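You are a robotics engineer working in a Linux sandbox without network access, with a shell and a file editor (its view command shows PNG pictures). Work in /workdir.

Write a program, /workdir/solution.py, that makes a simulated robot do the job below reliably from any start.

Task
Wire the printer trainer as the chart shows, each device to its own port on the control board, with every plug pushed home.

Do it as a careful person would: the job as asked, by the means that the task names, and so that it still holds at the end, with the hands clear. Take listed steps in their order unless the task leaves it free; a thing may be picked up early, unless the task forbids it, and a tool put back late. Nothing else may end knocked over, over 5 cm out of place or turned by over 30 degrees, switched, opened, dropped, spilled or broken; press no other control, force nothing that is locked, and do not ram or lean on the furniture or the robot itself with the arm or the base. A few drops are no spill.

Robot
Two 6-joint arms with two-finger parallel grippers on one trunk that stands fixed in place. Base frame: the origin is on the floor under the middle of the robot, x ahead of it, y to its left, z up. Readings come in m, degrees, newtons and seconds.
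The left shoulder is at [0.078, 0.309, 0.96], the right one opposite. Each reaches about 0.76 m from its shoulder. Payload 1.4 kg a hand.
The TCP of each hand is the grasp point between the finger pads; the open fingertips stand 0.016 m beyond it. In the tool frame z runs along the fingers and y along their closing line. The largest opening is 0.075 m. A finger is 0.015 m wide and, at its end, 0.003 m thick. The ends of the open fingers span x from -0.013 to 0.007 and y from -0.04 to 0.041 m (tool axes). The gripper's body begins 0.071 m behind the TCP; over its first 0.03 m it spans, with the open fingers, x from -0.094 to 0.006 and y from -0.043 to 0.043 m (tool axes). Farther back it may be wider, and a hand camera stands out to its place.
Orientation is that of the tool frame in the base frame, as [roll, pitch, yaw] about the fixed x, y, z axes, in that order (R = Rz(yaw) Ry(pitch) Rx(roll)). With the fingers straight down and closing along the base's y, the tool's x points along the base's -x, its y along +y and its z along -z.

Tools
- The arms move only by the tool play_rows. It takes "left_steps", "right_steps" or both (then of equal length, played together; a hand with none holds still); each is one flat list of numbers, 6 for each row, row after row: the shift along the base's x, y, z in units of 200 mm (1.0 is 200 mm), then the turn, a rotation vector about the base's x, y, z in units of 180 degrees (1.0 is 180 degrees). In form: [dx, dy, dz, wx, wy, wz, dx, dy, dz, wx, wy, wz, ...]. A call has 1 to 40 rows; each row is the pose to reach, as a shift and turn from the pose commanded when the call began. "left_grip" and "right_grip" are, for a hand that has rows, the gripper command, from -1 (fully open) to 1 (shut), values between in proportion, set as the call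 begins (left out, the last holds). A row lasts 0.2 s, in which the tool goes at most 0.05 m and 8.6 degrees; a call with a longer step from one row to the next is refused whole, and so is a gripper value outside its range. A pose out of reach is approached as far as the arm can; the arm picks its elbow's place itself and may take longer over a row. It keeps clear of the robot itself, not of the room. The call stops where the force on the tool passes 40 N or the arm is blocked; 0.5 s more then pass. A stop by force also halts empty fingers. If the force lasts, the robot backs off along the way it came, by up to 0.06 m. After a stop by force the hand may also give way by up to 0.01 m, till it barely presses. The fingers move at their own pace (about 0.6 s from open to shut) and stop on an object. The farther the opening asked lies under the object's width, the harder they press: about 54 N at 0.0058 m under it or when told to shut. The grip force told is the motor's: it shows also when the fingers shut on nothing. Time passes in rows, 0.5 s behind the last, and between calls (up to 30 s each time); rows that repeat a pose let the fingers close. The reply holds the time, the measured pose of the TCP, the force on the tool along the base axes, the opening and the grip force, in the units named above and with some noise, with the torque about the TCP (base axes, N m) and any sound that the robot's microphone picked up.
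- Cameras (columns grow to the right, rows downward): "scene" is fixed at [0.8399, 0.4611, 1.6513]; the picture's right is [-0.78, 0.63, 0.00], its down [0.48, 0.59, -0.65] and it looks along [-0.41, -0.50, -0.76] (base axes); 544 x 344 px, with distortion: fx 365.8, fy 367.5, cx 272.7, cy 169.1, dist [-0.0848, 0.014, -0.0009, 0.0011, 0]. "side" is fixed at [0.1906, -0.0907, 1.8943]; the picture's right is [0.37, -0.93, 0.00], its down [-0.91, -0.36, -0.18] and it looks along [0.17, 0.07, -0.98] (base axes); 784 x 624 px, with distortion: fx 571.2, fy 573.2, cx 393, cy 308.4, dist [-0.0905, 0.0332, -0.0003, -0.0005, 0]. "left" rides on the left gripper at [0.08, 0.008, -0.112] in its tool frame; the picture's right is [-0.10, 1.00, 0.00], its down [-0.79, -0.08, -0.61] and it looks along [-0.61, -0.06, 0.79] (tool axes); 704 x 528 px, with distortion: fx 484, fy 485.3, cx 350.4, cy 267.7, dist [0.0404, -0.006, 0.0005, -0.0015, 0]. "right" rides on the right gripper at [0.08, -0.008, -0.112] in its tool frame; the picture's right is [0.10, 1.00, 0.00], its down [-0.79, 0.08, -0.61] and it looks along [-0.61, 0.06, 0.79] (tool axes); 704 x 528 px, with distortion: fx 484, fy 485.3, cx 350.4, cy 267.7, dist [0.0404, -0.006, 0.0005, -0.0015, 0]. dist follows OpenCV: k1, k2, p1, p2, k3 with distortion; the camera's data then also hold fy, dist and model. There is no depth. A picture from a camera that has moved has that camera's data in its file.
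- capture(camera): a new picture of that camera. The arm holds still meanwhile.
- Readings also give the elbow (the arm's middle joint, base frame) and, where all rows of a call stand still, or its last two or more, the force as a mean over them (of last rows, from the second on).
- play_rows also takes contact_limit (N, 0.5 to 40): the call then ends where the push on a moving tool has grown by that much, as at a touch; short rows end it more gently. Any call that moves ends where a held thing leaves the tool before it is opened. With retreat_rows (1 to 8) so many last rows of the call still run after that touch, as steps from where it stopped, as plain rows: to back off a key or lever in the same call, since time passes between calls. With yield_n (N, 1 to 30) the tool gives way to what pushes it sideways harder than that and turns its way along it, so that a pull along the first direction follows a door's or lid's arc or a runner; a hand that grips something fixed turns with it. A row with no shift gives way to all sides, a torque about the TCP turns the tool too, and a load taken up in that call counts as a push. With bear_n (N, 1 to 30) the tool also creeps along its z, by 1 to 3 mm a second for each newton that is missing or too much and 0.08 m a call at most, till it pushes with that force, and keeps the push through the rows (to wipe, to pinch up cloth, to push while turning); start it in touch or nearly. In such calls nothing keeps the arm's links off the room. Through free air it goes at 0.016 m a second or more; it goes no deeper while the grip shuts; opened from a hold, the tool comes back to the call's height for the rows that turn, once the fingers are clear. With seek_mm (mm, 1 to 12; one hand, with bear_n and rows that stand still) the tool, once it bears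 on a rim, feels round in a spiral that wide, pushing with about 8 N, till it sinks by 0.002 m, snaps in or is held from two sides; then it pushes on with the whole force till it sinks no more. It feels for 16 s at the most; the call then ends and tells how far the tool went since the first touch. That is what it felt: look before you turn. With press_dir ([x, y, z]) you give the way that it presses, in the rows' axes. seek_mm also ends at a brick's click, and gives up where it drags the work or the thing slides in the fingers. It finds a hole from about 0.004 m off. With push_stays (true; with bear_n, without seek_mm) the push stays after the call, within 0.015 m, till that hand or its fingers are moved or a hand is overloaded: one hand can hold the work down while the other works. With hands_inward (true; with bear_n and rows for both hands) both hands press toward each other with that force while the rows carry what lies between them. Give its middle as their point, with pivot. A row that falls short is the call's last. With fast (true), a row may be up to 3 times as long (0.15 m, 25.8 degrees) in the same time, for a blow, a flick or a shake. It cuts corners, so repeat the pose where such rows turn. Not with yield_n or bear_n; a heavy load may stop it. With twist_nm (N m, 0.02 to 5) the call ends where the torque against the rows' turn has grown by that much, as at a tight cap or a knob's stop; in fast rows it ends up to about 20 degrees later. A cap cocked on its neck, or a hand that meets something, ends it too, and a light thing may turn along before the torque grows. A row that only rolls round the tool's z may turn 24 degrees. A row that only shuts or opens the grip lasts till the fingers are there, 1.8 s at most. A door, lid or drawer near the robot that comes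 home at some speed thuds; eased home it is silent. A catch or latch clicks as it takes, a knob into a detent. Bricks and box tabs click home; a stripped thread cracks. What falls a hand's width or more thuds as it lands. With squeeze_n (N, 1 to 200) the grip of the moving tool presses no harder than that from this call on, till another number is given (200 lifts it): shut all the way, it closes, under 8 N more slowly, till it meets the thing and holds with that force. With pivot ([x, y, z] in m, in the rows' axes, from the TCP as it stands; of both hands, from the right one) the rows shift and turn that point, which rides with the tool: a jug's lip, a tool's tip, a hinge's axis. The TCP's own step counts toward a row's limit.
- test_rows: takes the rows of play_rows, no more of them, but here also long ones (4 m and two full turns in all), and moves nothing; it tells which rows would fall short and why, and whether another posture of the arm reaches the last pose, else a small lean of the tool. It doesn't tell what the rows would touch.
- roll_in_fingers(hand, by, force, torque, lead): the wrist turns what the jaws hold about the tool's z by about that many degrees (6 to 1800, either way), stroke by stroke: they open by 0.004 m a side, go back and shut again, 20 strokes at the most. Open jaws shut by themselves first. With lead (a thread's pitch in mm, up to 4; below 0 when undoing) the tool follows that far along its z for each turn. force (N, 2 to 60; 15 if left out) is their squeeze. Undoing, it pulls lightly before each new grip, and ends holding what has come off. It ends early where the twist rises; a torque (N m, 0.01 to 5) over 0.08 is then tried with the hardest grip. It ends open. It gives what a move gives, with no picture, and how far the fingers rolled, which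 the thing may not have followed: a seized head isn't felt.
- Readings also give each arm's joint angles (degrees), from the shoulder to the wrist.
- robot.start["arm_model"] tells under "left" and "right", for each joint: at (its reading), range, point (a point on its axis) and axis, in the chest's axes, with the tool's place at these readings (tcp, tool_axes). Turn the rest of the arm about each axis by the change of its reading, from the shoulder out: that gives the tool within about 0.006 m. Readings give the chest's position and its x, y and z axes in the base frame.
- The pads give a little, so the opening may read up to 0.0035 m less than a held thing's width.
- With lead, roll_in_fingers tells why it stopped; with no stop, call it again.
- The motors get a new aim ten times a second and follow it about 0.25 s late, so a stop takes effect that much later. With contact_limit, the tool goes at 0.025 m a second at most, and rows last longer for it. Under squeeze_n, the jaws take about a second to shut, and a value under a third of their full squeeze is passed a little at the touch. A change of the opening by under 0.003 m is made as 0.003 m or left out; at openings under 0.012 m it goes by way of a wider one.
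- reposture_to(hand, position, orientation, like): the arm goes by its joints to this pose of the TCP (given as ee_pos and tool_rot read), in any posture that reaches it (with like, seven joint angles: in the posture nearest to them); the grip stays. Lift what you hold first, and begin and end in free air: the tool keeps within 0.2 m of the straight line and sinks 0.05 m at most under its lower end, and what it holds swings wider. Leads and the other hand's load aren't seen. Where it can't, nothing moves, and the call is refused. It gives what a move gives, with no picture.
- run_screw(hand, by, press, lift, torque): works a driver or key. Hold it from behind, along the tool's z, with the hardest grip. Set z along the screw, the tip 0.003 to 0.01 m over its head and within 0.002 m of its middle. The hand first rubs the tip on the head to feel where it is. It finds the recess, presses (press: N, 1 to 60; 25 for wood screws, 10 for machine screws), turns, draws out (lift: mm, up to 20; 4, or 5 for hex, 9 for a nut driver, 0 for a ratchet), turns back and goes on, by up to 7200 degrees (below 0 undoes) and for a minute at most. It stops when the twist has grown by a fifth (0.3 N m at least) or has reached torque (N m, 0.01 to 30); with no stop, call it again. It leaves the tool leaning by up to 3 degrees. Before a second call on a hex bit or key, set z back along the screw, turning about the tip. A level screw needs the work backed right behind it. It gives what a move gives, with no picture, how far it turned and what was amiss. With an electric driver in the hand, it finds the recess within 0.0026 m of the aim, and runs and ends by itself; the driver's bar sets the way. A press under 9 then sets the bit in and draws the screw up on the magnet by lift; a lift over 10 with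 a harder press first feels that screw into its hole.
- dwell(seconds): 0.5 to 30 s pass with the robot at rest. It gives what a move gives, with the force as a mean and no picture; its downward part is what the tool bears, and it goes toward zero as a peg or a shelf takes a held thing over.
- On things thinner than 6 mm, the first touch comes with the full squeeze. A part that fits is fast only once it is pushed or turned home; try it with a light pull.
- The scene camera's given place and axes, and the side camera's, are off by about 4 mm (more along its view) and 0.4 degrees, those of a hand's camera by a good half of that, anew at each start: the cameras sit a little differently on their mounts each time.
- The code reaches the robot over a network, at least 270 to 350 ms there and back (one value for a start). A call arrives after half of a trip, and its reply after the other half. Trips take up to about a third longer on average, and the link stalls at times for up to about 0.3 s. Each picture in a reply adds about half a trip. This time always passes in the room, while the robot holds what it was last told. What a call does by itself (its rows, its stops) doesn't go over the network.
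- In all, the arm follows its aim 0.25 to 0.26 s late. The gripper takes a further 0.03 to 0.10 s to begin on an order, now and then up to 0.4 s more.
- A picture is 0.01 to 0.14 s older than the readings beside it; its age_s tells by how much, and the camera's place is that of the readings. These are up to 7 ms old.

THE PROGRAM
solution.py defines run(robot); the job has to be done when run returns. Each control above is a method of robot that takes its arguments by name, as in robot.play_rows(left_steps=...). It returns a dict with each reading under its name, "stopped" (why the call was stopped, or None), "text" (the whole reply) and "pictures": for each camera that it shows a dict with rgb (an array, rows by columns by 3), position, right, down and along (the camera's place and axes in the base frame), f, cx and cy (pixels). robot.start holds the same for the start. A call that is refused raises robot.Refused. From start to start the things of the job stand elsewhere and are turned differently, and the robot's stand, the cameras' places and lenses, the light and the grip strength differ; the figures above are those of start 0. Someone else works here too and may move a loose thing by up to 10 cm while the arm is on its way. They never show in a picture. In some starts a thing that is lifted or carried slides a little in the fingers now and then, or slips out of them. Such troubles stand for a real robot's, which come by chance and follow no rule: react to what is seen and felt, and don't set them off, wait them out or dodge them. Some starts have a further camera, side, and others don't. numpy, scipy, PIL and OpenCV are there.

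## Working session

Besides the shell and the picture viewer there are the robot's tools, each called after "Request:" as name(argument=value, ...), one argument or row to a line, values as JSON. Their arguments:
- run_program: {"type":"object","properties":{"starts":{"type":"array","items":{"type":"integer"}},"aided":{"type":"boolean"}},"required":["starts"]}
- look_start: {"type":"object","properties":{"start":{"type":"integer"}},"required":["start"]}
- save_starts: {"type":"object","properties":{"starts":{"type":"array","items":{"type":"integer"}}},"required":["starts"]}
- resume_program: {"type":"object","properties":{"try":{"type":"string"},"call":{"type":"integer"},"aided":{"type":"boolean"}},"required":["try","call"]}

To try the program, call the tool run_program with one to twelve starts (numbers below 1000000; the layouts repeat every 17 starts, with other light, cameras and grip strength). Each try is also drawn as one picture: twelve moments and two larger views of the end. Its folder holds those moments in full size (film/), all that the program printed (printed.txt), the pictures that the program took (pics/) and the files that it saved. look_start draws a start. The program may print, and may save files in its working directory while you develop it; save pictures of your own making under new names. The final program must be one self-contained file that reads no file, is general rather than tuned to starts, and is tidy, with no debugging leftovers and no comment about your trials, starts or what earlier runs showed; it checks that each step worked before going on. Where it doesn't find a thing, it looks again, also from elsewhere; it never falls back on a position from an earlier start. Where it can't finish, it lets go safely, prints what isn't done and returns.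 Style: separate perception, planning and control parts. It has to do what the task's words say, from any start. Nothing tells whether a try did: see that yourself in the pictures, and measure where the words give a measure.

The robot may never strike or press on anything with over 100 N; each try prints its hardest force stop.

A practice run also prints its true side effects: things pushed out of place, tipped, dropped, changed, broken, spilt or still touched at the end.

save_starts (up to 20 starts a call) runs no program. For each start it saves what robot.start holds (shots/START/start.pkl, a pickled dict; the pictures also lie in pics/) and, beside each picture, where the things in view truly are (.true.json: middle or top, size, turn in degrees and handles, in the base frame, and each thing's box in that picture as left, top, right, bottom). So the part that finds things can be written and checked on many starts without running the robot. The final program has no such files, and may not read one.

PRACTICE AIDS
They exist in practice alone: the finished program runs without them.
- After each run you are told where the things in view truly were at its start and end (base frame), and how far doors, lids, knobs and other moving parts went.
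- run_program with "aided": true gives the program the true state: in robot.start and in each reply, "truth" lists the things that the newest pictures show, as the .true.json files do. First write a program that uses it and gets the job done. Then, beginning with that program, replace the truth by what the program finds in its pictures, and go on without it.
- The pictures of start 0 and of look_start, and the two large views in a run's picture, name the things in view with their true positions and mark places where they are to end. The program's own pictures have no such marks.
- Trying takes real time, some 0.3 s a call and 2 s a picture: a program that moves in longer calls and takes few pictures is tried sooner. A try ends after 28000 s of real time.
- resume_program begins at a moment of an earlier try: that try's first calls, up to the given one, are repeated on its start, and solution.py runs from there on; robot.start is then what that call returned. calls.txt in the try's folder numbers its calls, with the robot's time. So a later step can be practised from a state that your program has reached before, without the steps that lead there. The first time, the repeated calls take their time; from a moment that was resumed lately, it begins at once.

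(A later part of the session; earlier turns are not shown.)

```bash
cd /workdir; cat src/g_task.py
```

```text
# ========================================================================================== TASK

FREE_HEIGHT, CARRYING_HEIGHT = 0.16, 0.125
MOST_ROUNDS = 70


def bell(points, middle, width):
    """A normal density over the table."""
    return np.exp(-0.5 * (norm((points - middle)[:, :2], axis=1) / width) ** 2) / width ** 2


class Job:
    """Wires the trainer, one plug a round, with one arm at a time."""

    def __init__(self, robot):
        self.robot, self.scene = robot, Scene()
        self.arms = [Arm(robot, hand) for hand in ('right', 'left')]
        self.arm = None  # the one at work
        self.hold = None  # what it holds
        self.sights = []  # the pictures of this round
        self.before = []  # the loose plugs as they lay when a lead was begun
        self.spent = []  # tool poses from which nothing came since the last plug went home
        self.phantoms = []  # places where a plug seemed to be and was not

    # ------------------------------------------------------------------------------------ getting about

    def relief(self, without=None):
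        return self.scene.relief([plug for plug in self.scene.loose if plug is not without])

    def room(self):
        return Room(self.arm.calibration, self.relief())

    def use(self, arm):
        if arm is not self.arm:
            self.park()
            self.arm = arm

    def park(self):
        """Draws the working arm back to its own side."""
        if self.arm is not None:
            side, room = 1 if self.arm.hand == 'left' else -1, self.room()
            postures = grid(side * np.arange(50, -21, -5), [-5], [85], [84], [90], [-20 * side]) * DEG
            free = (room.clearance(self.arm.calibration.tool(postures), FULL_OPENING) > 0) & room.arm_clear(postures)
            self.arm.travel(room.relief, postures[free.argmax()], FREE_HEIGHT, hold=0)
            self.arm = None

    def look(self):
        return self.arm.look(self.scene, self.hold)

    def view(self, spots, earlier, arms=None, facing=UP):
        """Takes the picture that tells most of these spots."""
        relief, plans = self.relief(), []
        for arm in arms or self.arms:
            posture, worth = plan_view(Room(arm.calibration, relief), arm.blank, spots, earlier, arm.q, facing)
            plans.append((worth * (1 if arm is self.arm else 0.6), arm, posture))
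        worth, arm, posture = max(plans, key=lambda plan: plan[0])
        if worth == 0:
            raise Setback('no camera can be brought to bear')
        self.use(arm)
        arm.travel(relief, posture, FREE_HEIGHT, opening=LOOKING_GAP, squeeze_n=200)
        return self.look()

    # ------------------------------------------------------------------------------------ finding things

    def locate_trainer(self):
        views = [View(picture) for picture in self.robot.start['pictures'].values()]
        for arm, inward in itertools.product(self.arms, (0.3, 0.7, 1.1)):
            if find_trainer(views) is None:
                home, side = arm.q, 1 if arm.hand == 'left' else -1
                arm.follow([np.array([-side * inward, 0, 1.3, 1.3, np.pi / 2, 0])])
                views.append(arm.capture())
                arm.follow([home])
        trainer = find_trainer(views)
        if trainer is None:
            raise Setback('the trainer was not found')
        for arm in self.arms:
            arm.calibration = Calibration(arm.kinematics, trainer, arm.mount)

    def calibrate(self, arm):
        """Looks at the trainer from several sides, so that the arm learns where it truly is."""
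        spots, sights = np.array([socket.mouth + 8 * MM * UP for socket in self.scene.sockets]), []
        while arm.calibration.pictures < 4:
            if len(sights) == 10:
                raise Setback(f'the {arm.hand} camera does not make out the trainer')
            sights.append(self.view(spots, sights, [arm]))
        return [sight for sight in sights if sight.view.registered][1:]

    def locate_chart(self):
        spots, sights = grid([0.19, 0.26], np.linspace(-0.2, 0.2, 9), [0.05]), []
        scene, known = self.scene, self.scene.chart
        for _ in range(4):
            sights.append(self.view(spots, sights, facing=-level(0.0)))
            scene.chart = find_chart(sights)
            if scene.chart is not None:
                return
            scene.chart = known

    def check_sockets(self, sights):
        """Notes which sockets hold a plug, looking again at those that the pictures leave in doubt."""
        for _ in range(6):
            empty = Scene()
            fresh = [Evidence(sight.view, sight.white, empty) for sight in sights]
            unseen = [socket for socket in self.scene.sockets if len(showing_best(fresh, socket.mouth + 10 * MM * UP)) < 2]
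            if not unseen:
                break
            sights = sights + [self.view(np.array([socket.mouth + 30 * MM * UP for socket in unseen]), sights)]
        for socket in self.scene.sockets:
            socket.quality = quality = seated_quality(socket, fresh)
            if quality is not None:
                socket.filled = quality > (0.2 if socket.filled else 0.5)

    def note_plugs(self, colour, places, relief):
        """Finds the loose plugs of a colour in this round's pictures, and forgets those that are gone."""
        open_sockets = sum(not socket.filled and socket.colour == colour for socket in self.scene.sockets)
        plugs = find_plugs(colour, self.sights, places, relief, open_sockets)
        for plug in plugs:
            plug.quality *= 0.5 ** sum(norm(plug.middle() - place) < 12 * MM for place in self.phantoms)

        def settled(old):
            return (any(norm(old.middle() - plug.middle()) < 12 * MM for plug in plugs)
                    or len(showing_best(self.sights, old.middle())) > 1 and norm(places - old.middle(), axis=1).min() < 8 * MM)

        self.scene.loose = [old for old in self.scene.loose if old.colour != colour or not settled(old)] + plugs
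        return plugs

    def first_survey(self):
        relief = self.scene.relief()
        places = resting_places(relief, np.array([-0.22, -0.42]), np.array([0.24, 0.42]), 22 * MM)
        for side in (1, -1):
            spots = grid(np.linspace(-0.17, 0.17, 12), side * np.linspace(0.22, 0.31, 4), [8 * MM])
            for _ in range(3):
                self.sights.append(self.view(spots, self.sights))
        for colour in COLOURS:
            self.note_plugs(colour, places, relief)

    def search(self, colour, sockets, anchor):
        """Looks round for plugs that may go into the sockets; with an anchor, for the other end of its lead."""
        relief, self.sights = self.scene.relief(), []
        places = resting_places(relief, *TABLE, 45 * MM)
        known = sorted((plug for plug in self.scene.loose if plug.colour == colour),
                       key=lambda plug: min(norm(plug.middle() - socket.mouth) for socket in ([anchor] if anchor else sockets)))
        known = [plug for plug in known if norm(plug.middle() - known[0].middle()) < 0.2]
        prior = 0.15 * bell(places, 0 * UP, 0.3) + sum(bell(places, plug.middle(), 0.03) / len(known) for plug in known)
        if anchor is not None:
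            prior += 1.5 * bell(places, anchor.mouth, 0.11)
            near = norm(places - anchor.mouth, axis=1) < CABLE_LENGTH + 0.04
            places, prior = places[near], prior[near]
        votes, focus = np.zeros(len(places)), None
        for count in range(1, 13):
            spots = focus.solid() + 6 * MM * UP if focus else draw_spots(places, prior * np.exp(np.clip(4 * votes, -3, 4)))
            self.sights.append(self.view(spots, self.sights))
            votes += blob_votes(self.sights[-1], colour, places)
            if count > 1:
                plugs = self.note_plugs(colour, places, relief)
                plugs = plugs if anchor is None else self.mates(anchor, plugs, relief, count)
                sure = [plug for plug in plugs if plug.quality > (1.3 if count < 8 else 0.8)
                        and len(showing_best(self.sights, plug.middle())) > 1]
                if sure:
                    return sure
                focus = plugs[0] if plugs and focus is None else None
        raise Setback(f'no loose {colour} plug was found')

    def mates(self, anchor, plugs, relief, views):
        """The plug that is the other end of the lead in the anchor socket, if it can be told yet."""
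        loose = sum(not socket.filled and socket.colour == anchor.colour for socket in self.scene.sockets)
        if loose == 1 or not plugs:
            return plugs
        odds = mate_odds(anchor, plugs, self.before, self.sights, relief)
        best, second = np.sort(np.r_[odds, -1])[:-3:-1]
        counted = sum(plug.colour == anchor.colour for plug in self.scene.loose) == loose
        return [plugs[odds.argmax()]] if best - second > 7 - 0.5 * views - 2 * counted and best > 0 else []

    # ------------------------------------------------------------------------------------ handling a plug

    def bias(self, tools):
        """Cost of trying again what has not worked."""
        return sum(1.5 * np.exp(-(norm(tools[:, :3, 3] - other[:3, 3], axis=1) / 0.025) ** 2
                                - (norm(tools[:, :3, :3] - other[:3, :3], axis=(1, 2)) / 0.6) ** 2) for other in self.spent)

    def choose_grasp(self, plugs, sockets, anchor):
        """The cheapest of the grasps that either arm could make: (arm, plug, grasp)."""
        relief = self.scene.relief()
        for colour in COLOURS:
            places = np.concatenate([resting_places(relief, plug.middle() - 0.06, plug.middle() + 0.06, 30 * MM) for plug in plugs])
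            if colour != plugs[0].colour:
                self.note_plugs(colour, places, relief)
        options = []
        for plug, arm in itertools.product(plugs, self.arms):
            course = Trail(plug.frame, plug.colour, self.sights, relief, 0.16).course()
            grasp = self.best_grasp(arm, plug, course, sockets, anchor, self.bias)
            if grasp is not None:
                options.append((grasp.cost + 0.3 * (arm is not self.arm), arm, plug, grasp))
        if not options:
            raise Setback('no hand can get at the plug')
        return min(options, key=lambda option: option[0])[1:]

    def best_grasp(self, arm, plug, course, sockets, anchor, bias):
        """A grasp by the plug's body or, failing that, by its cable's course."""
        room, rest = Room(arm.calibration, self.relief(plug)), [sight.without([plug]) for sight in self.sights]
        outlook, best = Outlook(room, plug, sockets, anchor), None
        for cable in (None, *cable_stretches(course)):
            grasp = plan_grasp(room, plug, course, outlook, lambda points: crowding(rest, points), bias, cable)
            if grasp is not None and (best is None or grasp.cost < best.cost):
                best = grasp
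            if best is not None and best.cost < outlook.relaying + 3:
                break
        return best

    def refind(self, plug, sight):
        """The plug in a picture from close by, where the hand may have pushed it by its cable."""
        seen = realign_plug(plug, sight)
        if seen.quality > 0.5:
            return seen
        relief, others = self.relief(plug), [other for other in self.scene.loose if other is not plug]
        places = resting_places(relief, plug.middle() - 0.05, plug.middle() + 0.05, 30 * MM)
        found = [other for other in find_plugs(plug.colour, [sight.without(others)], places, relief, 1)
                 if other.quality > seen.quality + 0.2]
        if not found and seen.quality < 0.2:
            self.phantoms.append(plug.middle())
            raise Setback('the plug is not where it was seen')
        return found[0] if found else seen

    def approach(self, plug, grasp, sockets, anchor):
        """Brings the open fingers just over a plug, following it if it shifts; gives the plug and its grasp."""
        arm, height = self.arm, 32 * MM
        arm.travel(self.relief(plug), shifted(grasp.tool, height * UP), FREE_HEIGHT, opening=grasp.opening)
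        for _ in range(0 if grasp.by_cable else 6):
            arm.relax()
            seen, now = self.refind(plug, self.look()), arm.tool()
            self.scene.loose[self.scene.loose.index(plug)] = seen
            plug, shift, turned = seen, seen.middle() - plug.middle(), not np.allclose(seen.frame[:3, :3], plug.frame[:3, :3])
            if turned or norm(shift) > 6 * MM:
                grasp = self.best_grasp(arm, plug, plug_tail(plug.frame)[None], sockets, anchor,
                                        lambda tools: 2 * norm(tools[:, :3, :3] - now[:3, :3], axis=(1, 2)))
                if grasp is None or norm(offset(grasp.tool, now)[3:]) > 50 * DEG:
                    raise Setback('the plug has turned away')
                height = 22 * MM
                arm.line(shifted(now, max(grasp.tool[2, 3] + height - now[2, 3], 0) * UP), hold=0, opening=grasp.opening)
            else:
                grasp.tool = shifted(grasp.tool, shift)
                if height < 10 * MM:
                    return plug, grasp
                height = 6 * MM
            arm.line(shifted(grasp.tool, height * UP), 6 * MM)
        if not grasp.by_cable:
            raise Setback('the plug keeps shifting')
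        arm.line(shifted(grasp.tool, 6 * MM * UP), 6 * MM)
        return plug, grasp

    def take(self, plug, grasp):
        """Closes the fingers on a plug or its cable, and lifts it a little."""
        arm, hold = self.arm, grasp.hold
        arm.lower(PINCH, carry(grasp.tool, [PINCH])[0], 1.3 * MM, 3)
        arm.relax()
        arm.jaws(0, 20, 6)
        widths = np.array([2 * CABLE_RADIUS] if grasp.by_cable else [plug_width(plug.colour), PLUG_THICKNESS]) - 0.45 * MM
        if abs(arm.gap - widths).min() > (2 if grasp.by_cable else 1) * MM:
            arm.jaws(grasp.opening)
            raise Setback('the fingers did not close on the plug')
        self.hold = Hold(plug.colour, hold.middle, hold.angle, abs(arm.gap - widths).argmin() == 1)
        self.scene.loose.remove(plug)
        arm.rise(0.035)
        if not grasp.by_cable:
            self.inspect(self.look(), 4 * MM)

    def inspect(self, sight, depth_spread, contact=None, angle_spread=14 * DEG):
        """Sees how the plug sits in the fingers; contact(frames) is the gap to what it is known to touch."""
        hold, tool = self.hold, sight.view.tool
        if self.arm.gap < hold.width() - 4 * MM:
            raise Setback('the plug has slipped out')
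        tip = carry(tool, [hold.tip()])[0]

        def doubt(frames):
            depth = (carry(frames, [[0, 0, NOSE_LENGTH]])[:, 0] - tip) @ unit(tip - sight.eye)
            touch = 0 if contact is None else contact(frames) / (0.4 * MM if sight.view.registered else 1.5 * MM)
            return np.minimum((depth / depth_spread) ** 2, 20) + np.minimum(touch ** 2, 15)

        self.hold, quality = fit_hold(hold, sight, [3 * MM, 0.7 * MM, 3 * MM, angle_spread], doubt)
        self.quality = quality
        if quality < 0.2:
            self.hold = hold
            raise Setback('the plug does not sit well in the fingers')

    def pivot(self, sockets, anchor):
        """Tips the plug in the fingers by pushing its nose against an edge of the trainer."""
        arm, room, hold = self.arm, self.room(), self.hold
        start = arm.tool()[:3, 3]
        cost, socket, angle = plan_tipping(room, hold, sockets, start)
        more, wall = plan_pivot(room, hold, angle, start, socket, anchor, lambda points: crowding(self.sights, points), self.bias)
        if not np.isfinite(cost + more) or hold.angle > 105 * DEG:
            raise Setback('this hand cannot get the plug to its socket')
        way, lean = level(wall.heading), pivot_lean(hold, angle)
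        arm.travel(room.relief, shifted(wall.stroke(hold, angle, lean)[0], 6 * MM * UP), CARRYING_HEIGHT)
        arm.relax()
        self.inspect(self.look(), 4 * MM, angle_spread=20 * DEG)
        hold = self.hold
        first, last = wall.stroke(hold, angle, lean)
        arm.lower(PINCH, carry(first, [PINCH])[0], 3 * MM, 2)
        arm.jaws(0, 1, 4)
        self.hold = hold.turned(0.7 * angle + 0.3 * hold.angle)
        arm.shove(last, -way)
        arm.jaws(0)
        try:
            self.inspect(self.look(), 20 * MM, lambda frames: wall.gap(hold.colour, frames), 25 * DEG)
            if self.hold.angle > max(hold.angle - 10 * DEG, STEEPEST_SEATING):
                self.spent.append(first)
        finally:
            arm.line(shifted(arm.tool(), way * 8 * MM + 6 * MM * UP), hold=0)

    def insert(self, sockets):
        """Tries to push the plug home; gives the socket that it went into, or None if it has to be tipped anew."""
        arm, room, missed, seat = self.arm, self.room(), [], None
        for attempt in range(9):
            if self.hold.angle > STEEPEST_SEATING + 4 * DEG * (attempt > 0):
                return None
            last, (cost, socket, seat) = seat, plan_seat(room, self.hold, sockets, arm.tool()[:3, 3], missed[2:])
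            if not np.isfinite(cost):
                raise Setback('this hand cannot get the plug to its socket')
            over = shifted(seat @ inv(self.hold.frame()), (NOSE_LENGTH + 6 * MM) * UP)
            if last is None or not np.allclose(last, seat):
                arm.travel(room.relief, shifted(over, 16 * MM * UP), CARRYING_HEIGHT, hold=0, opening=0, squeeze_n=200)
            else:
                arm.rise(16 * MM, hold=0)
            arm.line(over, 5 * MM)
            arm.relax()
            self.inspect(self.look(), 0.5 * MM)
            if self.push_home(socket):
                return socket
            missed.append(seat)
        raise Setback('the plug does not go in')

    def push_home(self, socket):
        arm, tip = self.arm, self.hold.tip()
        arm.lower(tip, socket.mouth, 0.4 * MM, 5, 0.4 * DEG)
        touching = arm.q
        arm.hears('snap')
        try:
            arm.press(touching, tip, [6, 9, 12, 15, 18, 20, 22, 24, 26, 28])
            if 'snap' not in arm.heard and carry(arm.tool(), [tip])[0, 2] < socket.mouth[2] - 6.5 * MM:
                arm.press(touching, tip, [30, 32, 34, 36])
        except Setback:
            pass  # the stop on force is as good an end of the push as any
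        if arm.hears('snap'):
            arm.play(arm.q)
            return True
        arm.press(touching, tip, [15, 6])
        nose = corners(*nose_box(self.hold.colour))
        self.inspect(self.look(), 1.5 * MM, lambda frames: carry(frames, nose)[..., 2].min(1) - socket.mouth[2])
        return False

    def let_go(self):
        width, self.hold = self.arm.gap, None
        self.arm.jaws(max(width + 8 * MM, 18 * MM))
        self.arm.rise(0.04, 10 * MM, hold=0)

    def lay_down(self, sockets, anchor):
        """Lays the held plug where it can be taken well next time."""
        arm, room, hold = self.arm, self.room(), self.hold
        start, rooms = arm.tool()[:3, 3], [Room(other.calibration, room.relief) for other in self.arms]
        aimed = pinched(hold.colour, 75 * DEG, hold.sideways)
        takers = [taker for taker in rooms if np.isfinite(plan_tipping(taker, aimed, sockets, start)[0])]
        tool = plan_rest(room, hold, start, takers, sockets, anchor, lambda points: crowding(self.sights, points), self.bias)
        if tool is not None and arm.gap > 1.5 * MM:
            self.spent.append(tool)
            arm.travel(room.relief, shifted(tool, 2 * MM * UP), CARRYING_HEIGHT)
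            arm.relax()
        self.scene.loose.append(Plug(hold.colour, arm.tool() @ hold.frame()))
        self.let_go()

    # ------------------------------------------------------------------------------------ the rounds

    def next_task(self):
        """The sockets that the next plug may go into, and the socket that holds its lead's other end, if any."""
        for pair in self.scene.connections:
            if pair[0].filled != pair[1].filled:
                empty, anchor = sorted(pair, key=lambda socket: socket.filled)
                return [empty], anchor
        empty = [socket for socket in self.scene.sockets if not socket.filled]
        return [socket for socket in empty if socket.colour == empty[0].colour], None

    def round(self, sockets, anchor):
        """Finds a plug, takes it, and pushes it home or else lays it down somewhere better."""
        if anchor is None and sockets[0].colour != 'black':
            self.locate_chart()
        arm, plug, grasp = self.choose_grasp(self.search(sockets[0].colour, sockets, anchor), sockets, anchor)
        if anchor is None:
            self.before = [other for other in self.scene.loose if other.colour == plug.colour and other is not plug]
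        self.use(arm)
        self.spent.append(grasp.tool)
        plug, grasp = self.approach(plug, grasp, sockets, anchor)
        try:
            self.take(plug, grasp)
            for _ in range(0 if grasp.by_cable or self.hold.angle < -15 * DEG else 4):
                socket = self.insert(sockets)
                if socket is not None:
                    socket.filled, self.spent, self.phantoms = True, [], []
                    self.let_go()
                    return
                self.pivot(sockets, anchor)
        finally:
            if self.hold is not None:
                self.lay_down(sockets, anchor)

    def work(self):
        self.locate_trainer()
        for arm in self.arms:
            self.sights += self.calibrate(arm)
        self.locate_chart()
        self.check_sockets(self.sights)
        self.first_survey()
        for _ in range(MOST_ROUNDS):
            try:
                if any([arm.hears('pop') for arm in self.arms]) or not self.next_task()[0]:
                    self.check_sockets([])
                sockets, anchor = self.next_task()
                if not sockets:
                    return
                self.round(sockets, anchor)
            except Setback as setback:
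                print(f'Trying again, as {setback}.')

    def finish(self):
        if self.hold is not None:
            self.let_go()
        self.park()


def run(robot):
    job = Job(robot)
    for step in (job.work, job.finish):
        try:
            step()
        except (Setback, robot.Refused) as setback:
            print(f'Stopped, as {setback}.')
    missing = [socket.name for socket in job.scene.sockets if not socket.filled]
    print('Not done: no plug in ' + ', '.join(missing) + '.' if missing else 'All plugs are home.')
```

```bash
cd /workdir; cat src/e_planning.py
```

```text
# ====================================================================================== PLANNING
# ---------------------------------------------------------------------------------------- free room

PARTITION = -0.56  # the hands keep left of this y
HAND_BULK = np.r_[grid(np.linspace(-94, 6, 6), np.linspace(-43, 43, 5), [-71]), grid([-94, 6], [-43, 0, 43], [-101]),
                  grid([64, 96], [-22, 0, 22], [-96, -128]), grid([-100, -44, 12], [-55, 0, 55], [-140, -210])] * MM
FINGERTIPS, FINGER_SHANKS = np.array([16, 9, 2]) * MM, np.array([-6, -14, -26, -40, -55]) * MM
LOOKING_GAP = 13 * MM  # hides little of a picture and cannot pinch a cable


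def finger_points(gap, heights, count):
    """Points on both faces of both fingers, at these values of the tool's z."""
    thick, back = (np.interp(-heights, -FINGER[:, 0], FINGER[:, k]) for k in (1, 2))
    return np.concatenate([np.c_[FINGER_EDGE + part * (back - FINGER_EDGE), side * (gap / 2 + face * thick), heights]
                           for part, side, face in grid(np.linspace(0, 1, count), [-1, 1], [0, 1])])


class Room:
    """Where one arm can go."""

    def __init__(self, calibration, relief):
        self.calibration, self.relief = calibration, relief

    def clearance(self, tools, gap):
        """How far the hand could sink from these poses."""
        bulk = carry(tools, HAND_BULK)
        heights = [self.relief.clearance(carry(tools, finger_points(gap, FINGERTIPS, 4)), 2 * MM).min(-1),
                   self.relief.clearance(carry(tools, finger_points(gap, FINGER_SHANKS, 6)), 4 * MM).min(-1) - 2 * MM,
                   self.relief.clearance(bulk, 12 * MM).min(-1) - 10 * MM]
        return np.where(bulk[..., 1].min(-1) > PARTITION, np.min(heights, 0), -1)

    def arm_clear(self, q):
        joints = carry(inv(self.calibration.place()), self.calibration.kinematics.skeleton(q)[..., 1:, :])
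        return ((joints[..., 1] > PARTITION + 0.04) & (self.relief.clearance(joints, 0.05) > 0.05)).all(-1)

    def strain(self, tools):
        """Cost of tool poses: it grows toward the joints' limits, and is infinite out of reach."""
        q = self.calibration.posture(tools)
        reached, q = ~np.isnan(q[..., 0]), np.nan_to_num(q)
        low, high = self.calibration.kinematics.limits
        spare = np.minimum(np.minimum(q - low, high - q).min(-1), (q[..., 2] - 20 * DEG) / 2)
        return np.where(reached & self.arm_clear(q), 1.5 * ramp(spare, 16 * DEG, 3 * DEG) ** 2, np.inf)

    def hidden(self, tools, points):
        """Whether something stands between the hand's camera and each point."""
        ways = unit((tools @ self.calibration.mount())[:, :3, 3] - points)
        line = points[:, None] + ways[:, None] * np.arange(24, 80, 5)[:, None] * MM
        return self.relief.clearance(line, 4 * MM).min(1) < 0


# ---------------------------------------------------------------------------------------- paths

def bent(kinematics, q, places):
    """Postures near q with the pinch at these places; the tool tilts only where a joint has no more travel."""
    low, high = kinematics.limits + [[2 * DEG], [-2 * DEG]]
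    low[2] = 20 * DEG
    goal, weights = pose(places, kinematics.forward(q)[:, :3, :3]), np.repeat([1, 0.04], 3)
    for _ in range(12):
        miss = offset(goal, kinematics.forward(q) @ pose(PINCH)) * weights
        slope, free = kinematics.jacobian(q, PINCH) * weights[:, None], np.ones(q.shape, bool)
        for _ in range(2):
            moving = np.swapaxes(slope, 1, 2) * free[..., None]
            step = np.linalg.solve(moving @ np.swapaxes(moving, 1, 2) + 1e-5 * np.eye(6), moving @ miss[..., None])[..., 0]
            free &= ~((q <= low) & (step < 0) | (q >= high) & (step > 0))
        q = np.clip(q + step / np.maximum(abs(step).max(1, keepdims=True) / 0.25, 1), low, high)
    return q


def plan_path(room, start, goal, height, gap):
    """Postures that lead straight up to a height, across, and straight down to the goal."""
    kinematics, trainer = room.calibration.kinematics, room.calibration.place()
    ends = (kinematics.forward(np.array([start, goal])) @ pose(PINCH))[:, :3, 3]
    middle = carry(inv(trainer), ends).mean(0)
    options = []
    for extra, detour in ((0, 0), (0, 0.08), (0.04, 0.04), (0.04, 0.16), (0.1, 0.1), (0.1, 0.24)):
        tops = np.maximum(ends, [-9, -9, TABLE_HEIGHT + height + extra])
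        places, progress = [], []
        for end, top, part in zip(ends, tops, (0, 1)):
            count = int(np.ceil((top - end)[2] / 0.022))
            places.append(np.linspace(end, top, count + 1)[1:])
            progress.append(np.full(count, part))
        count = 1 + int(max(norm(tops[1] - tops[0]) / 0.036, abs(goal - start).max() / 0.11))
        parts = np.arange(1, count + 1) / count
        aside = trainer[:3, :3] @ unit(([-0.3, 0, 0] - middle) * [1, 1, 0]) * detour
        across = tops[0] + np.outer(parts, tops[1] - tops[0]) + np.outer(np.sin(parts * np.pi), aside)
        places = np.r_[places[0], across, places[1][-2::-1]]
        progress = np.r_[progress[0], parts, progress[1][1:]]
        path = bent(kinematics, start + np.outer(progress, goal - start), places)
        crossing = path[(progress > 0) & (progress < 1)]
        free = (room.clearance(room.calibration.tool(crossing), gap) * room.arm_clear(crossing)).min() if count > 1 else 1
        options.append((free, path))
        if free > 0.03:
            break
    free, path = max(options, key=lambda option: option[0])
    if free <= 0:
        raise Setback('there is no clear way for the hand')
    return np.r_[path[abs(path - goal).max(1) > 0.3 * DEG], [goal]]


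# ---------------------------------------------------------------------------------------- views

VIEWPOINTS = grid(np.arange(-0.2, 0.21, 0.05), np.arange(-0.45, 0.46, 0.05), [0.14, 0.19],
                  np.arange(-120, 121, 30) * DEG, np.array([-35, -12, 8, 28]) * DEG)


def plan_view(room, blank, spots, earlier, posture, facing=UP):
    """The posture whose picture tells most of the spots that the earlier ones have not; also its worth.

    blank is a view of this arm's camera, with the fingers masked; the spots are best seen from where they are facing.
    """
    tools = pose(VIEWPOINTS[:, :3], hand_turn(*VIEWPOINTS[:, 3:].T))
    tools = tools[norm(VIEWPOINTS[:, :2] - np.median(spots[:, :2], 0), axis=1) < 0.4]
    tools = tools[room.strain(tools) < 1]
    tools = tools[room.clearance(tools, LOOKING_GAP) > 0.045]
    if not len(tools):
        return None, 0.0
    cameras = tools @ room.calibration.mount()
    middle = cv2.erode(blank.clear.astype(np.uint8), np.ones((41, 41), np.uint8)).astype(np.float32)
    toward = cameras[:, None, :3, 3] - spots
    ways = unit(toward)
    worth = sample(middle, blank.pixels(carry(inv(cameras), spots))) * (0.25 / norm(toward, axis=-1)) ** 1.3
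    worth *= ramp(ways @ facing, 0.2, 0.8)
    for reach in (15 * MM, 35 * MM):
        worth *= np.where(room.relief.clearance(spots + reach * ways) > 0, 1, 0.3)
    for sight in earlier:
        angle = np.arccos(np.clip((ways * unit(sight.eye - spots)).sum(-1), -1, 1))
        worth *= np.where(sight.shows(spots), 0.8 * ramp(angle, 3 * DEG, 45 * DEG), 1)
    landmarks = np.array([socket.mouth for pair in make_connections() for socket in pair] + list(corners(*PLATE)[1::2]))
    shown = sample(middle, blank.pixels(carry(inv(cameras), landmarks))).sum(1)
    postures = room.calibration.posture(tools)
    worth = worth.mean(1) * (0.6 + 0.4 * ramp(shown, 0, 4)) * np.exp(-0.08 * abs(postures - posture).max(1))
    return postures[worth.argmax()], worth.max()


def draw_spots(places, weights, count=100):
    """Places drawn evenly by their weights."""
    total = np.cumsum(weights)
    return places[np.searchsorted(total, (np.arange(count) + 0.5) / count * total[-1])]


# ---------------------------------------------------------------------------------------- seats

SEATING_ANGLES, STEEPEST_SEATING = np.array([14, 22, 30]) * DEG, 35 * DEG


def pinched(colour, angle, sideways):
    """A hold as it is aimed for."""
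    return Hold(colour, PINCH + 4.5 * MM * about(1, angle)[:, 2], angle, sideways)


def plan_seat(room, hold, sockets, start, shunned=()):
    """The best way to push a held plug into one of the sockets: (cost, socket, the plug's pose there)."""
    options = list(itertools.product(sockets, (np.pi / 2, -np.pi / 2)))
    seats = np.array([seated(*option) for option in options])
    tools = seats @ inv(hold.frame())
    costs = room.strain(tools) + room.strain(shifted(tools, [0, 0, 0.03])) + 12 * norm(seats[:, :3, 3] - start, axis=1)
    costs += np.where(room.clearance(tools, hold.width()) > 0, 0, np.inf)
    costs += 0.8 * room.hidden(tools, seats[:, :3, 3] - 6 * MM * UP)
    costs += [0.7 * sum(np.allclose(seat, other) for other in shunned) for seat in seats]
    return costs.min(), options[costs.argmin()][0], seats[costs.argmin()]


def plan_tipping(room, hold, sockets, start):
    """To which angle a held plug had best be tipped: (cost of seating it then, socket, angle)."""
    plans = [plan_seat(room, hold.turned(angle), sockets, start) for angle in SEATING_ANGLES]
    costs = np.array([plan[0] for plan in plans]) + [0.3, 0, 0.5]
    best = costs.argmin()
    return costs[best] + np.minimum(costs - min(costs[best], 99), 1.5).mean(), plans[best][1], SEATING_ANGLES[best]


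# ---------------------------------------------------------------------------------------- pivots

TETHER = 0.235  # how far a plug may be taken from the socket that holds its lead's other end


def plug_outline(colour):
    """Points along the long edges of a plug's nose and the front of its body."""
    return np.concatenate([grid(*box.T[:2], heights * MM) for box, heights in
                           ((nose_box(colour), np.arange(0, 9)), (body_box(colour), np.arange(-10, 1)))])


@dataclass
class Wall:
    """A spot on an upright edge of the plate or the board; fields may hold many."""
    foot: np.ndarray
    normal: np.ndarray
    height: np.ndarray
    heading: np.ndarray  # of the hand that pushes a plug against it

    def __getitem__(self, index):
        return Wall(self.foot[index], self.normal[index], self.height[index], self.heading[index])

    def gap(self, colour, frames):
        """How far plugs are from this wall; below zero they would be in it."""
        points = carry(frames, plug_outline(colour)) - self.foot
        return np.maximum(points @ self.normal, points[..., 2] - self.height).min(-1)

    def touching(self, hold, lean, height):
        """Tool poses with the held plug against the wall, the middle of its nose's end at a height over the floor."""
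        turn = hand_turn(self.heading, lean)
        points = carry(pose(turn=turn) @ hold.frame(), plug_outline(hold.colour))
        place = height * UP - turn @ hold.tip()
        points = points + place[..., None, :]
        depth = np.where(points[..., 2] < self.height[..., None] + 1 * MM, (points * self.normal[..., None, :]).sum(-1), 9).min(-1)
        way = level(self.heading)
        return pose(self.foot + place - way * (depth / (way * self.normal).sum(-1))[..., None], turn)

    def stroke(self, hold, angle, lean):
        """The tool's poses before and after the push that tips a held plug to an angle."""
        return (shifted(self.touching(hold, lean, 5 * MM), level(self.heading) * 7 * MM),
                self.touching(hold.turned(angle), lean, 5.5 * MM))


def pivot_lean(hold, angle):
    """The hand's lean for tipping a plug: it must meet the wall steeply, and should end about upright."""
    return -np.clip(hold.angle - 42 * DEG, max(angle - 2 * DEG, 18 * DEG), 35 * DEG)


def make_walls():
    rows = []
    for box in (PLATE, BOARD):
        (near, right, floor), (far, left, top) = box
        xs, ys = np.arange(near + 15 * MM, far - 14 * MM, 15 * MM), np.arange(right + 15 * MM, left - 14 * MM, 15 * MM)
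        rows += [grid(x, y, [floor], [way], [top - floor], np.arange(-30, 31, 15) * DEG)
                 for x, y, way in ((xs, [left], np.pi / 2), (xs, [right], -np.pi / 2), ([far], ys, 0))]
    rows = np.vstack(rows)
    return Wall(rows[:, :3], level(rows[:, 3]), rows[:, 4], rows[:, 3] + rows[:, 5])


WALLS = make_walls()


def plan_pivot(room, hold, angle, start, socket, anchor, crowding, bias):
    """The best spot for tipping a held plug to an angle on its way to a socket: (cost, wall)."""
    ways = level(WALLS.heading)
    first, last = WALLS.stroke(hold, angle, pivot_lean(hold, angle))
    last = shifted(last, ways * -5 * MM)
    costs = room.strain(first) + room.strain(last) + bias(first) + 6 * (1 - (ways * WALLS.normal).sum(1))
    costs += 3 * norm(WALLS.foot - start, axis=1) + 2 * norm(WALLS.foot - socket.mouth, axis=1) + 0.5 * (WALLS.foot[:, 2] > 0)
    if anchor is not None:
        span = norm((WALLS.foot + ways * 25 * MM - anchor.mouth)[:, :2], axis=1)
        costs += np.where(span < TETHER + 0.02, 2 * ramp(span, TETHER - 0.04, TETHER + 0.02), np.inf)
    usable = np.flatnonzero(np.isfinite(costs))
    walls = WALLS[usable]
    run_up = walls.foot[:, None] + (grid(np.arange(8, 40, 6), [-8, 0, 8], [3]) * MM) @ np.swapaxes(about(2, walls.heading), 1, 2)
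    tail = carry(first[usable] @ hold.frame(), corners(*body_box(hold.colour)))
    free = np.min([room.clearance(first[usable], hold.width()), room.clearance(last[usable], hold.width()),
                   room.relief.clearance(run_up[:, 3:9]).min(1), room.relief.clearance(tail, 2 * MM).min(1) + 10 * MM], 0)
    costs[usable] += np.where(free > 1 * MM, ramp(free, 3 * MM, 1 * MM) + 3 * crowding(run_up).mean(1), np.inf)
    costs[usable] += 0.8 * room.hidden(last[usable], walls.foot + 10 * MM * UP)
    return costs.min(), WALLS[costs.argmin()]


# ---------------------------------------------------------------------------------------- grasps

RELAYING_COST = 6.0  # of having to lay a plug down elsewhere and take it anew


@dataclass
class Grasp:
    tool: np.ndarray
    hold: Hold
    opening: float
    cost: float
    by_cable: bool


class Outlook:
    """What it will cost one arm to get a plug into one of the sockets, by how it has taken hold of it."""
    ANGLES = np.array([-10, 4, 13, 22, 32]) * DEG

    def __init__(self, room, plug, sockets, anchor):
        start = plug.middle()
        self.relaying = RELAYING_COST + 12 * min(norm(socket.mouth - start) for socket in sockets)
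        self.direct, self.pivoted = {}, {}
        for sideways in (False, True):
            seats = [plan_seat(room, pinched(plug.colour, angle, sideways), sockets, start) for angle in self.ANGLES]
            self.direct[sideways] = np.array([seat[0] for seat in seats]) + [1.5, 0.8, 0.5, 0.5, 1.0]
            hold = pinched(plug.colour, 75 * DEG, sideways)
            cost, socket, angle = plan_tipping(room, hold, sockets, start)
            more, _ = plan_pivot(room, hold, angle, start, socket, anchor, lambda points: 0 * points[..., 0], lambda tools: 0)
            self.pivoted[sideways] = cost + 0.3 + 0.7 * more

    def cost(self, angle, sideways):
        nearest = abs(angle[:, None] - self.ANGLES).argmin(1)
        direct = np.where(sideways, self.direct[True][nearest], self.direct[False][nearest])
        pivoted = np.where(sideways, self.pivoted[True], self.pivoted[False]) + 1.5 * ramp(angle, 75 * DEG, 100 * DEG)
        costs = np.select([angle < -12 * DEG, angle < 33 * DEG, angle < 100 * DEG], [np.inf, direct, pivoted], np.inf)
        return np.minimum(costs, self.relaying + ramp(abs(abs(angle) - 75 * DEG), 15 * DEG, 75 * DEG))


def hand_turns(frame):
    """Ways of holding the hand over a long thing with this pose; also their leans and rolls."""
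    flat = frame[:3, 2] if abs(frame[2, 2]) < 0.85 else frame[:3, 0]
    lattice = grid(bearing(flat) + np.arange(0, 360, 12) * DEG, np.arange(-35, 36, 10) * DEG, np.arange(-30, 31, 15) * DEG)
    return hand_turn(*lattice.T), lattice[:, 1], lattice[:, 2]


def brushing(tools, gap, course):
    """How much the hand, coming down to these poses, would push a plug's cable, above all near the plug."""
    points = (course[:, None] - np.arange(0, 0.05, 0.008)[:, None] * UP).reshape(-1, 3)
    x, y, z = np.moveaxis(carry(inv(tools), points), -1, 0)
    thick, back = (np.interp(-z, -FINGER[:, 0], FINGER[:, k]) for k in (1, 2))
    across = abs(y) - gap / 2
    inside = ((z < FINGER[0, 0]) & (x < FINGER_EDGE) & (x > back) & (across < thick + CABLE_RADIUS)
              & ((across > -CABLE_RADIUS) | (z < FINGER[-1, 0])))
    return inside.reshape(len(tools), len(course), -1).mean(2) @ np.exp(-np.arange(len(course)) * Trail.STEP / 0.1)


def plan_grasp(room, plug, course, outlook, crowding, bias, cable=None):
    """The best grasp of a plug by its body, or by the stretch of its cable with the given pose; else None.

    bias(tools) adds costs of the caller's own.
    """
    frame = plug.frame if cable is None else cable
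    turns, leans, rolls = hand_turns(frame)
    axes = np.swapaxes(turns, 1, 2) @ frame[:3, :3]
    skew, faces = np.arcsin(np.minimum(abs(axes[:, 1, 2]), 1)), abs(axes[:, 1, :2])
    twist = np.arctan2(faces.min(1), faces.max(1)) * (cable is None)
    angle, sideways = np.arctan2(axes[:, 0, 2], axes[:, 2, 2]), faces[:, 0] > faces[:, 1]
    if cable is None:
        middle, width, depth = plug.middle(), plug_width(plug.colour), 7.5 * MM
        tools = pose(middle, turns) @ pose(-PINCH - 4.5 * MM * about(1, angle)[..., 2])
        costs = outlook.cost(angle, sideways)
    else:
        width, depth = 2 * CABLE_RADIUS, 9 * MM
        tools = pose(cable[:3, 3], turns) @ pose([2 * MM, 0, -6 * MM])
        costs = outlook.relaying + 1.5 + 30 * norm(cable[:3, 3] - plug.middle()) + ramp(abs(abs(angle) - 80 * DEG), 0, 60 * DEG)
    costs = costs + (skew / (20 * DEG)) ** 2 + (twist / (32 * DEG)) ** 2 + abs(rolls) + 0.3 * abs(leans - 15 * DEG)
    usable = np.flatnonzero((skew < 27 * DEG) & (twist < 40 * DEG))
    costs[usable] += room.strain(tools[usable])
    usable = usable[np.isfinite(costs[usable])]
    grasps = []
    for opening, extra in ((width + 15 * MM, 0), (width + 8 * MM, 0.6)) if len(usable) else ():
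        lift = np.maximum(1 * MM - np.minimum(*(room.clearance(tools[usable], gap) for gap in (opening, width + 3 * MM))), 0)
        lifted = shifted(tools[usable], lift[:, None] * UP)
        swept = np.concatenate([finger_points(gap, FINGERTIPS, 3) for gap in (opening, width + 6 * MM)])
        total = (costs[usable] + extra + np.where(lift < depth, 1.5 * ramp(lift, depth - 4 * MM, depth), np.inf)
                 + room.strain(shifted(lifted, [0, 0, 0.035])) + 4 * crowding(carry(lifted, swept)).mean(1) + bias(lifted)
                 + 0.4 * brushing(lifted, opening, course))
        best, index = total.argmin(), usable[total.argmin()]
        hold = Hold(plug.colour, carry(inv(lifted[best]), [plug.middle()])[0] * [1, 0, 1], angle[index], bool(sideways[index]))
        grasps.append(Grasp(lifted[best], hold, opening, total[best], cable is not None))
    return min((grasp for grasp in grasps if np.isfinite(grasp.cost)), key=lambda grasp: grasp.cost, default=None)


def cable_stretches(course):
    """Poses of stretches of a cable near its plug, with z toward the plug."""
    if len(course) < 18:
        return []
    ways = unit(course[:-2] - course[2:])
    return pose(course[1:-1], plug_turn(bearing(ways), np.arcsin(-ways[:, 2])))[[1, 3, 5, 8, 11, 15]]


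# ---------------------------------------------------------------------------------------- places to lay a plug

def plan_rest(room, hold, start, takers, sockets, anchor, crowding, bias):
    """The tool's pose for laying a held plug where one of the takers (rooms) can grasp it well; else None."""
    spots = grid(np.arange(-0.172, 0.17, 0.02), np.arange(-0.38, 0.39, 0.02), [0])
    floors = -room.relief.clearance(spots)
    flat = (-room.relief.clearance(spots, 16 * MM) < floors + 1 * MM) & (floors < BOARD[1, 2] + 1 * MM)
    spots = spots + (floors + PLUG_THICKNESS / 2 + 1 * MM)[:, None] * UP
    costs = (6 * norm(spots - start, axis=1) + 6 * np.min([norm(spots - socket.mouth, axis=1) for socket in sockets], 0)
             + 4 * crowding(spots[:, None] + grid(*[np.arange(-24, 25, 8)] * 2, [-4]) * MM).mean(1)
             + 2.5 * ramp(spots[:, 0], -0.12, -0.18) + 1.5 * ~within(spots, PLATE, 15 * MM) * within(spots, PLATE))
    if anchor is not None:
        flat &= norm((spots - anchor.mouth)[:, :2], axis=1) < TETHER + 0.03
    index, directions = grid(np.flatnonzero(flat), np.arange(0, 360, 20) * DEG).T
    spots, costs, ways = spots[index.astype(int)], costs[index.astype(int)], level(directions)
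    if anchor is None:
        loop = spots[:, None] + grid([-0.1, -0.17], [-0.045, 0.045], [0]) @ np.swapaxes(about(2, directions), 1, 2)
        costs += (3 * ~within(loop, TABLE) + 0.8 * within(loop, PLATE) + 3 * (room.relief.clearance(loop, 0.02) < -0.07)).sum(1)
    else:
        costs += 1 - (ways * unit(spots - anchor.mouth)).sum(1)
    lean = np.clip(np.sign(hold.angle) * np.pi / 2 - hold.angle, -35 * DEG, 25 * DEG)
    tools = pose(spots, hand_turn(directions + np.pi * (hold.angle > 0), lean)) @ pose(-hold.middle)
    costs += room.strain(tools) + bias(tools)
    usable = np.argsort(costs)[:min(np.isfinite(costs).sum(), 3500)]
    if not len(usable):
        return None
    tools, spots, directions = tools[usable], spots[usable], directions[usable]
    solid = Plug(hold.colour, hold.frame()).solid()
    lift = 1 * MM - np.minimum(room.clearance(tools, 28 * MM), room.relief.clearance(carry(tools, solid)).min(1))
    costs = costs[usable] + 150 * np.maximum(lift, 0)
    grasps = pose(spots + 2 * MM * UP, hand_turn(directions + np.pi + np.array([[-20], [0], [20]]) * DEG, 5 * DEG)) @ pose(-PINCH)
    if takers:
        costs += np.min([2 * np.minimum(taker.strain(grasps) + 9 * (taker.clearance(grasps, 32 * MM) < -2 * MM), 1.5).sum(0)
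                         for taker in takers], 0)
    return shifted(tools[costs.argmin()], max(lift[costs.argmin()], 0) * UP)
```

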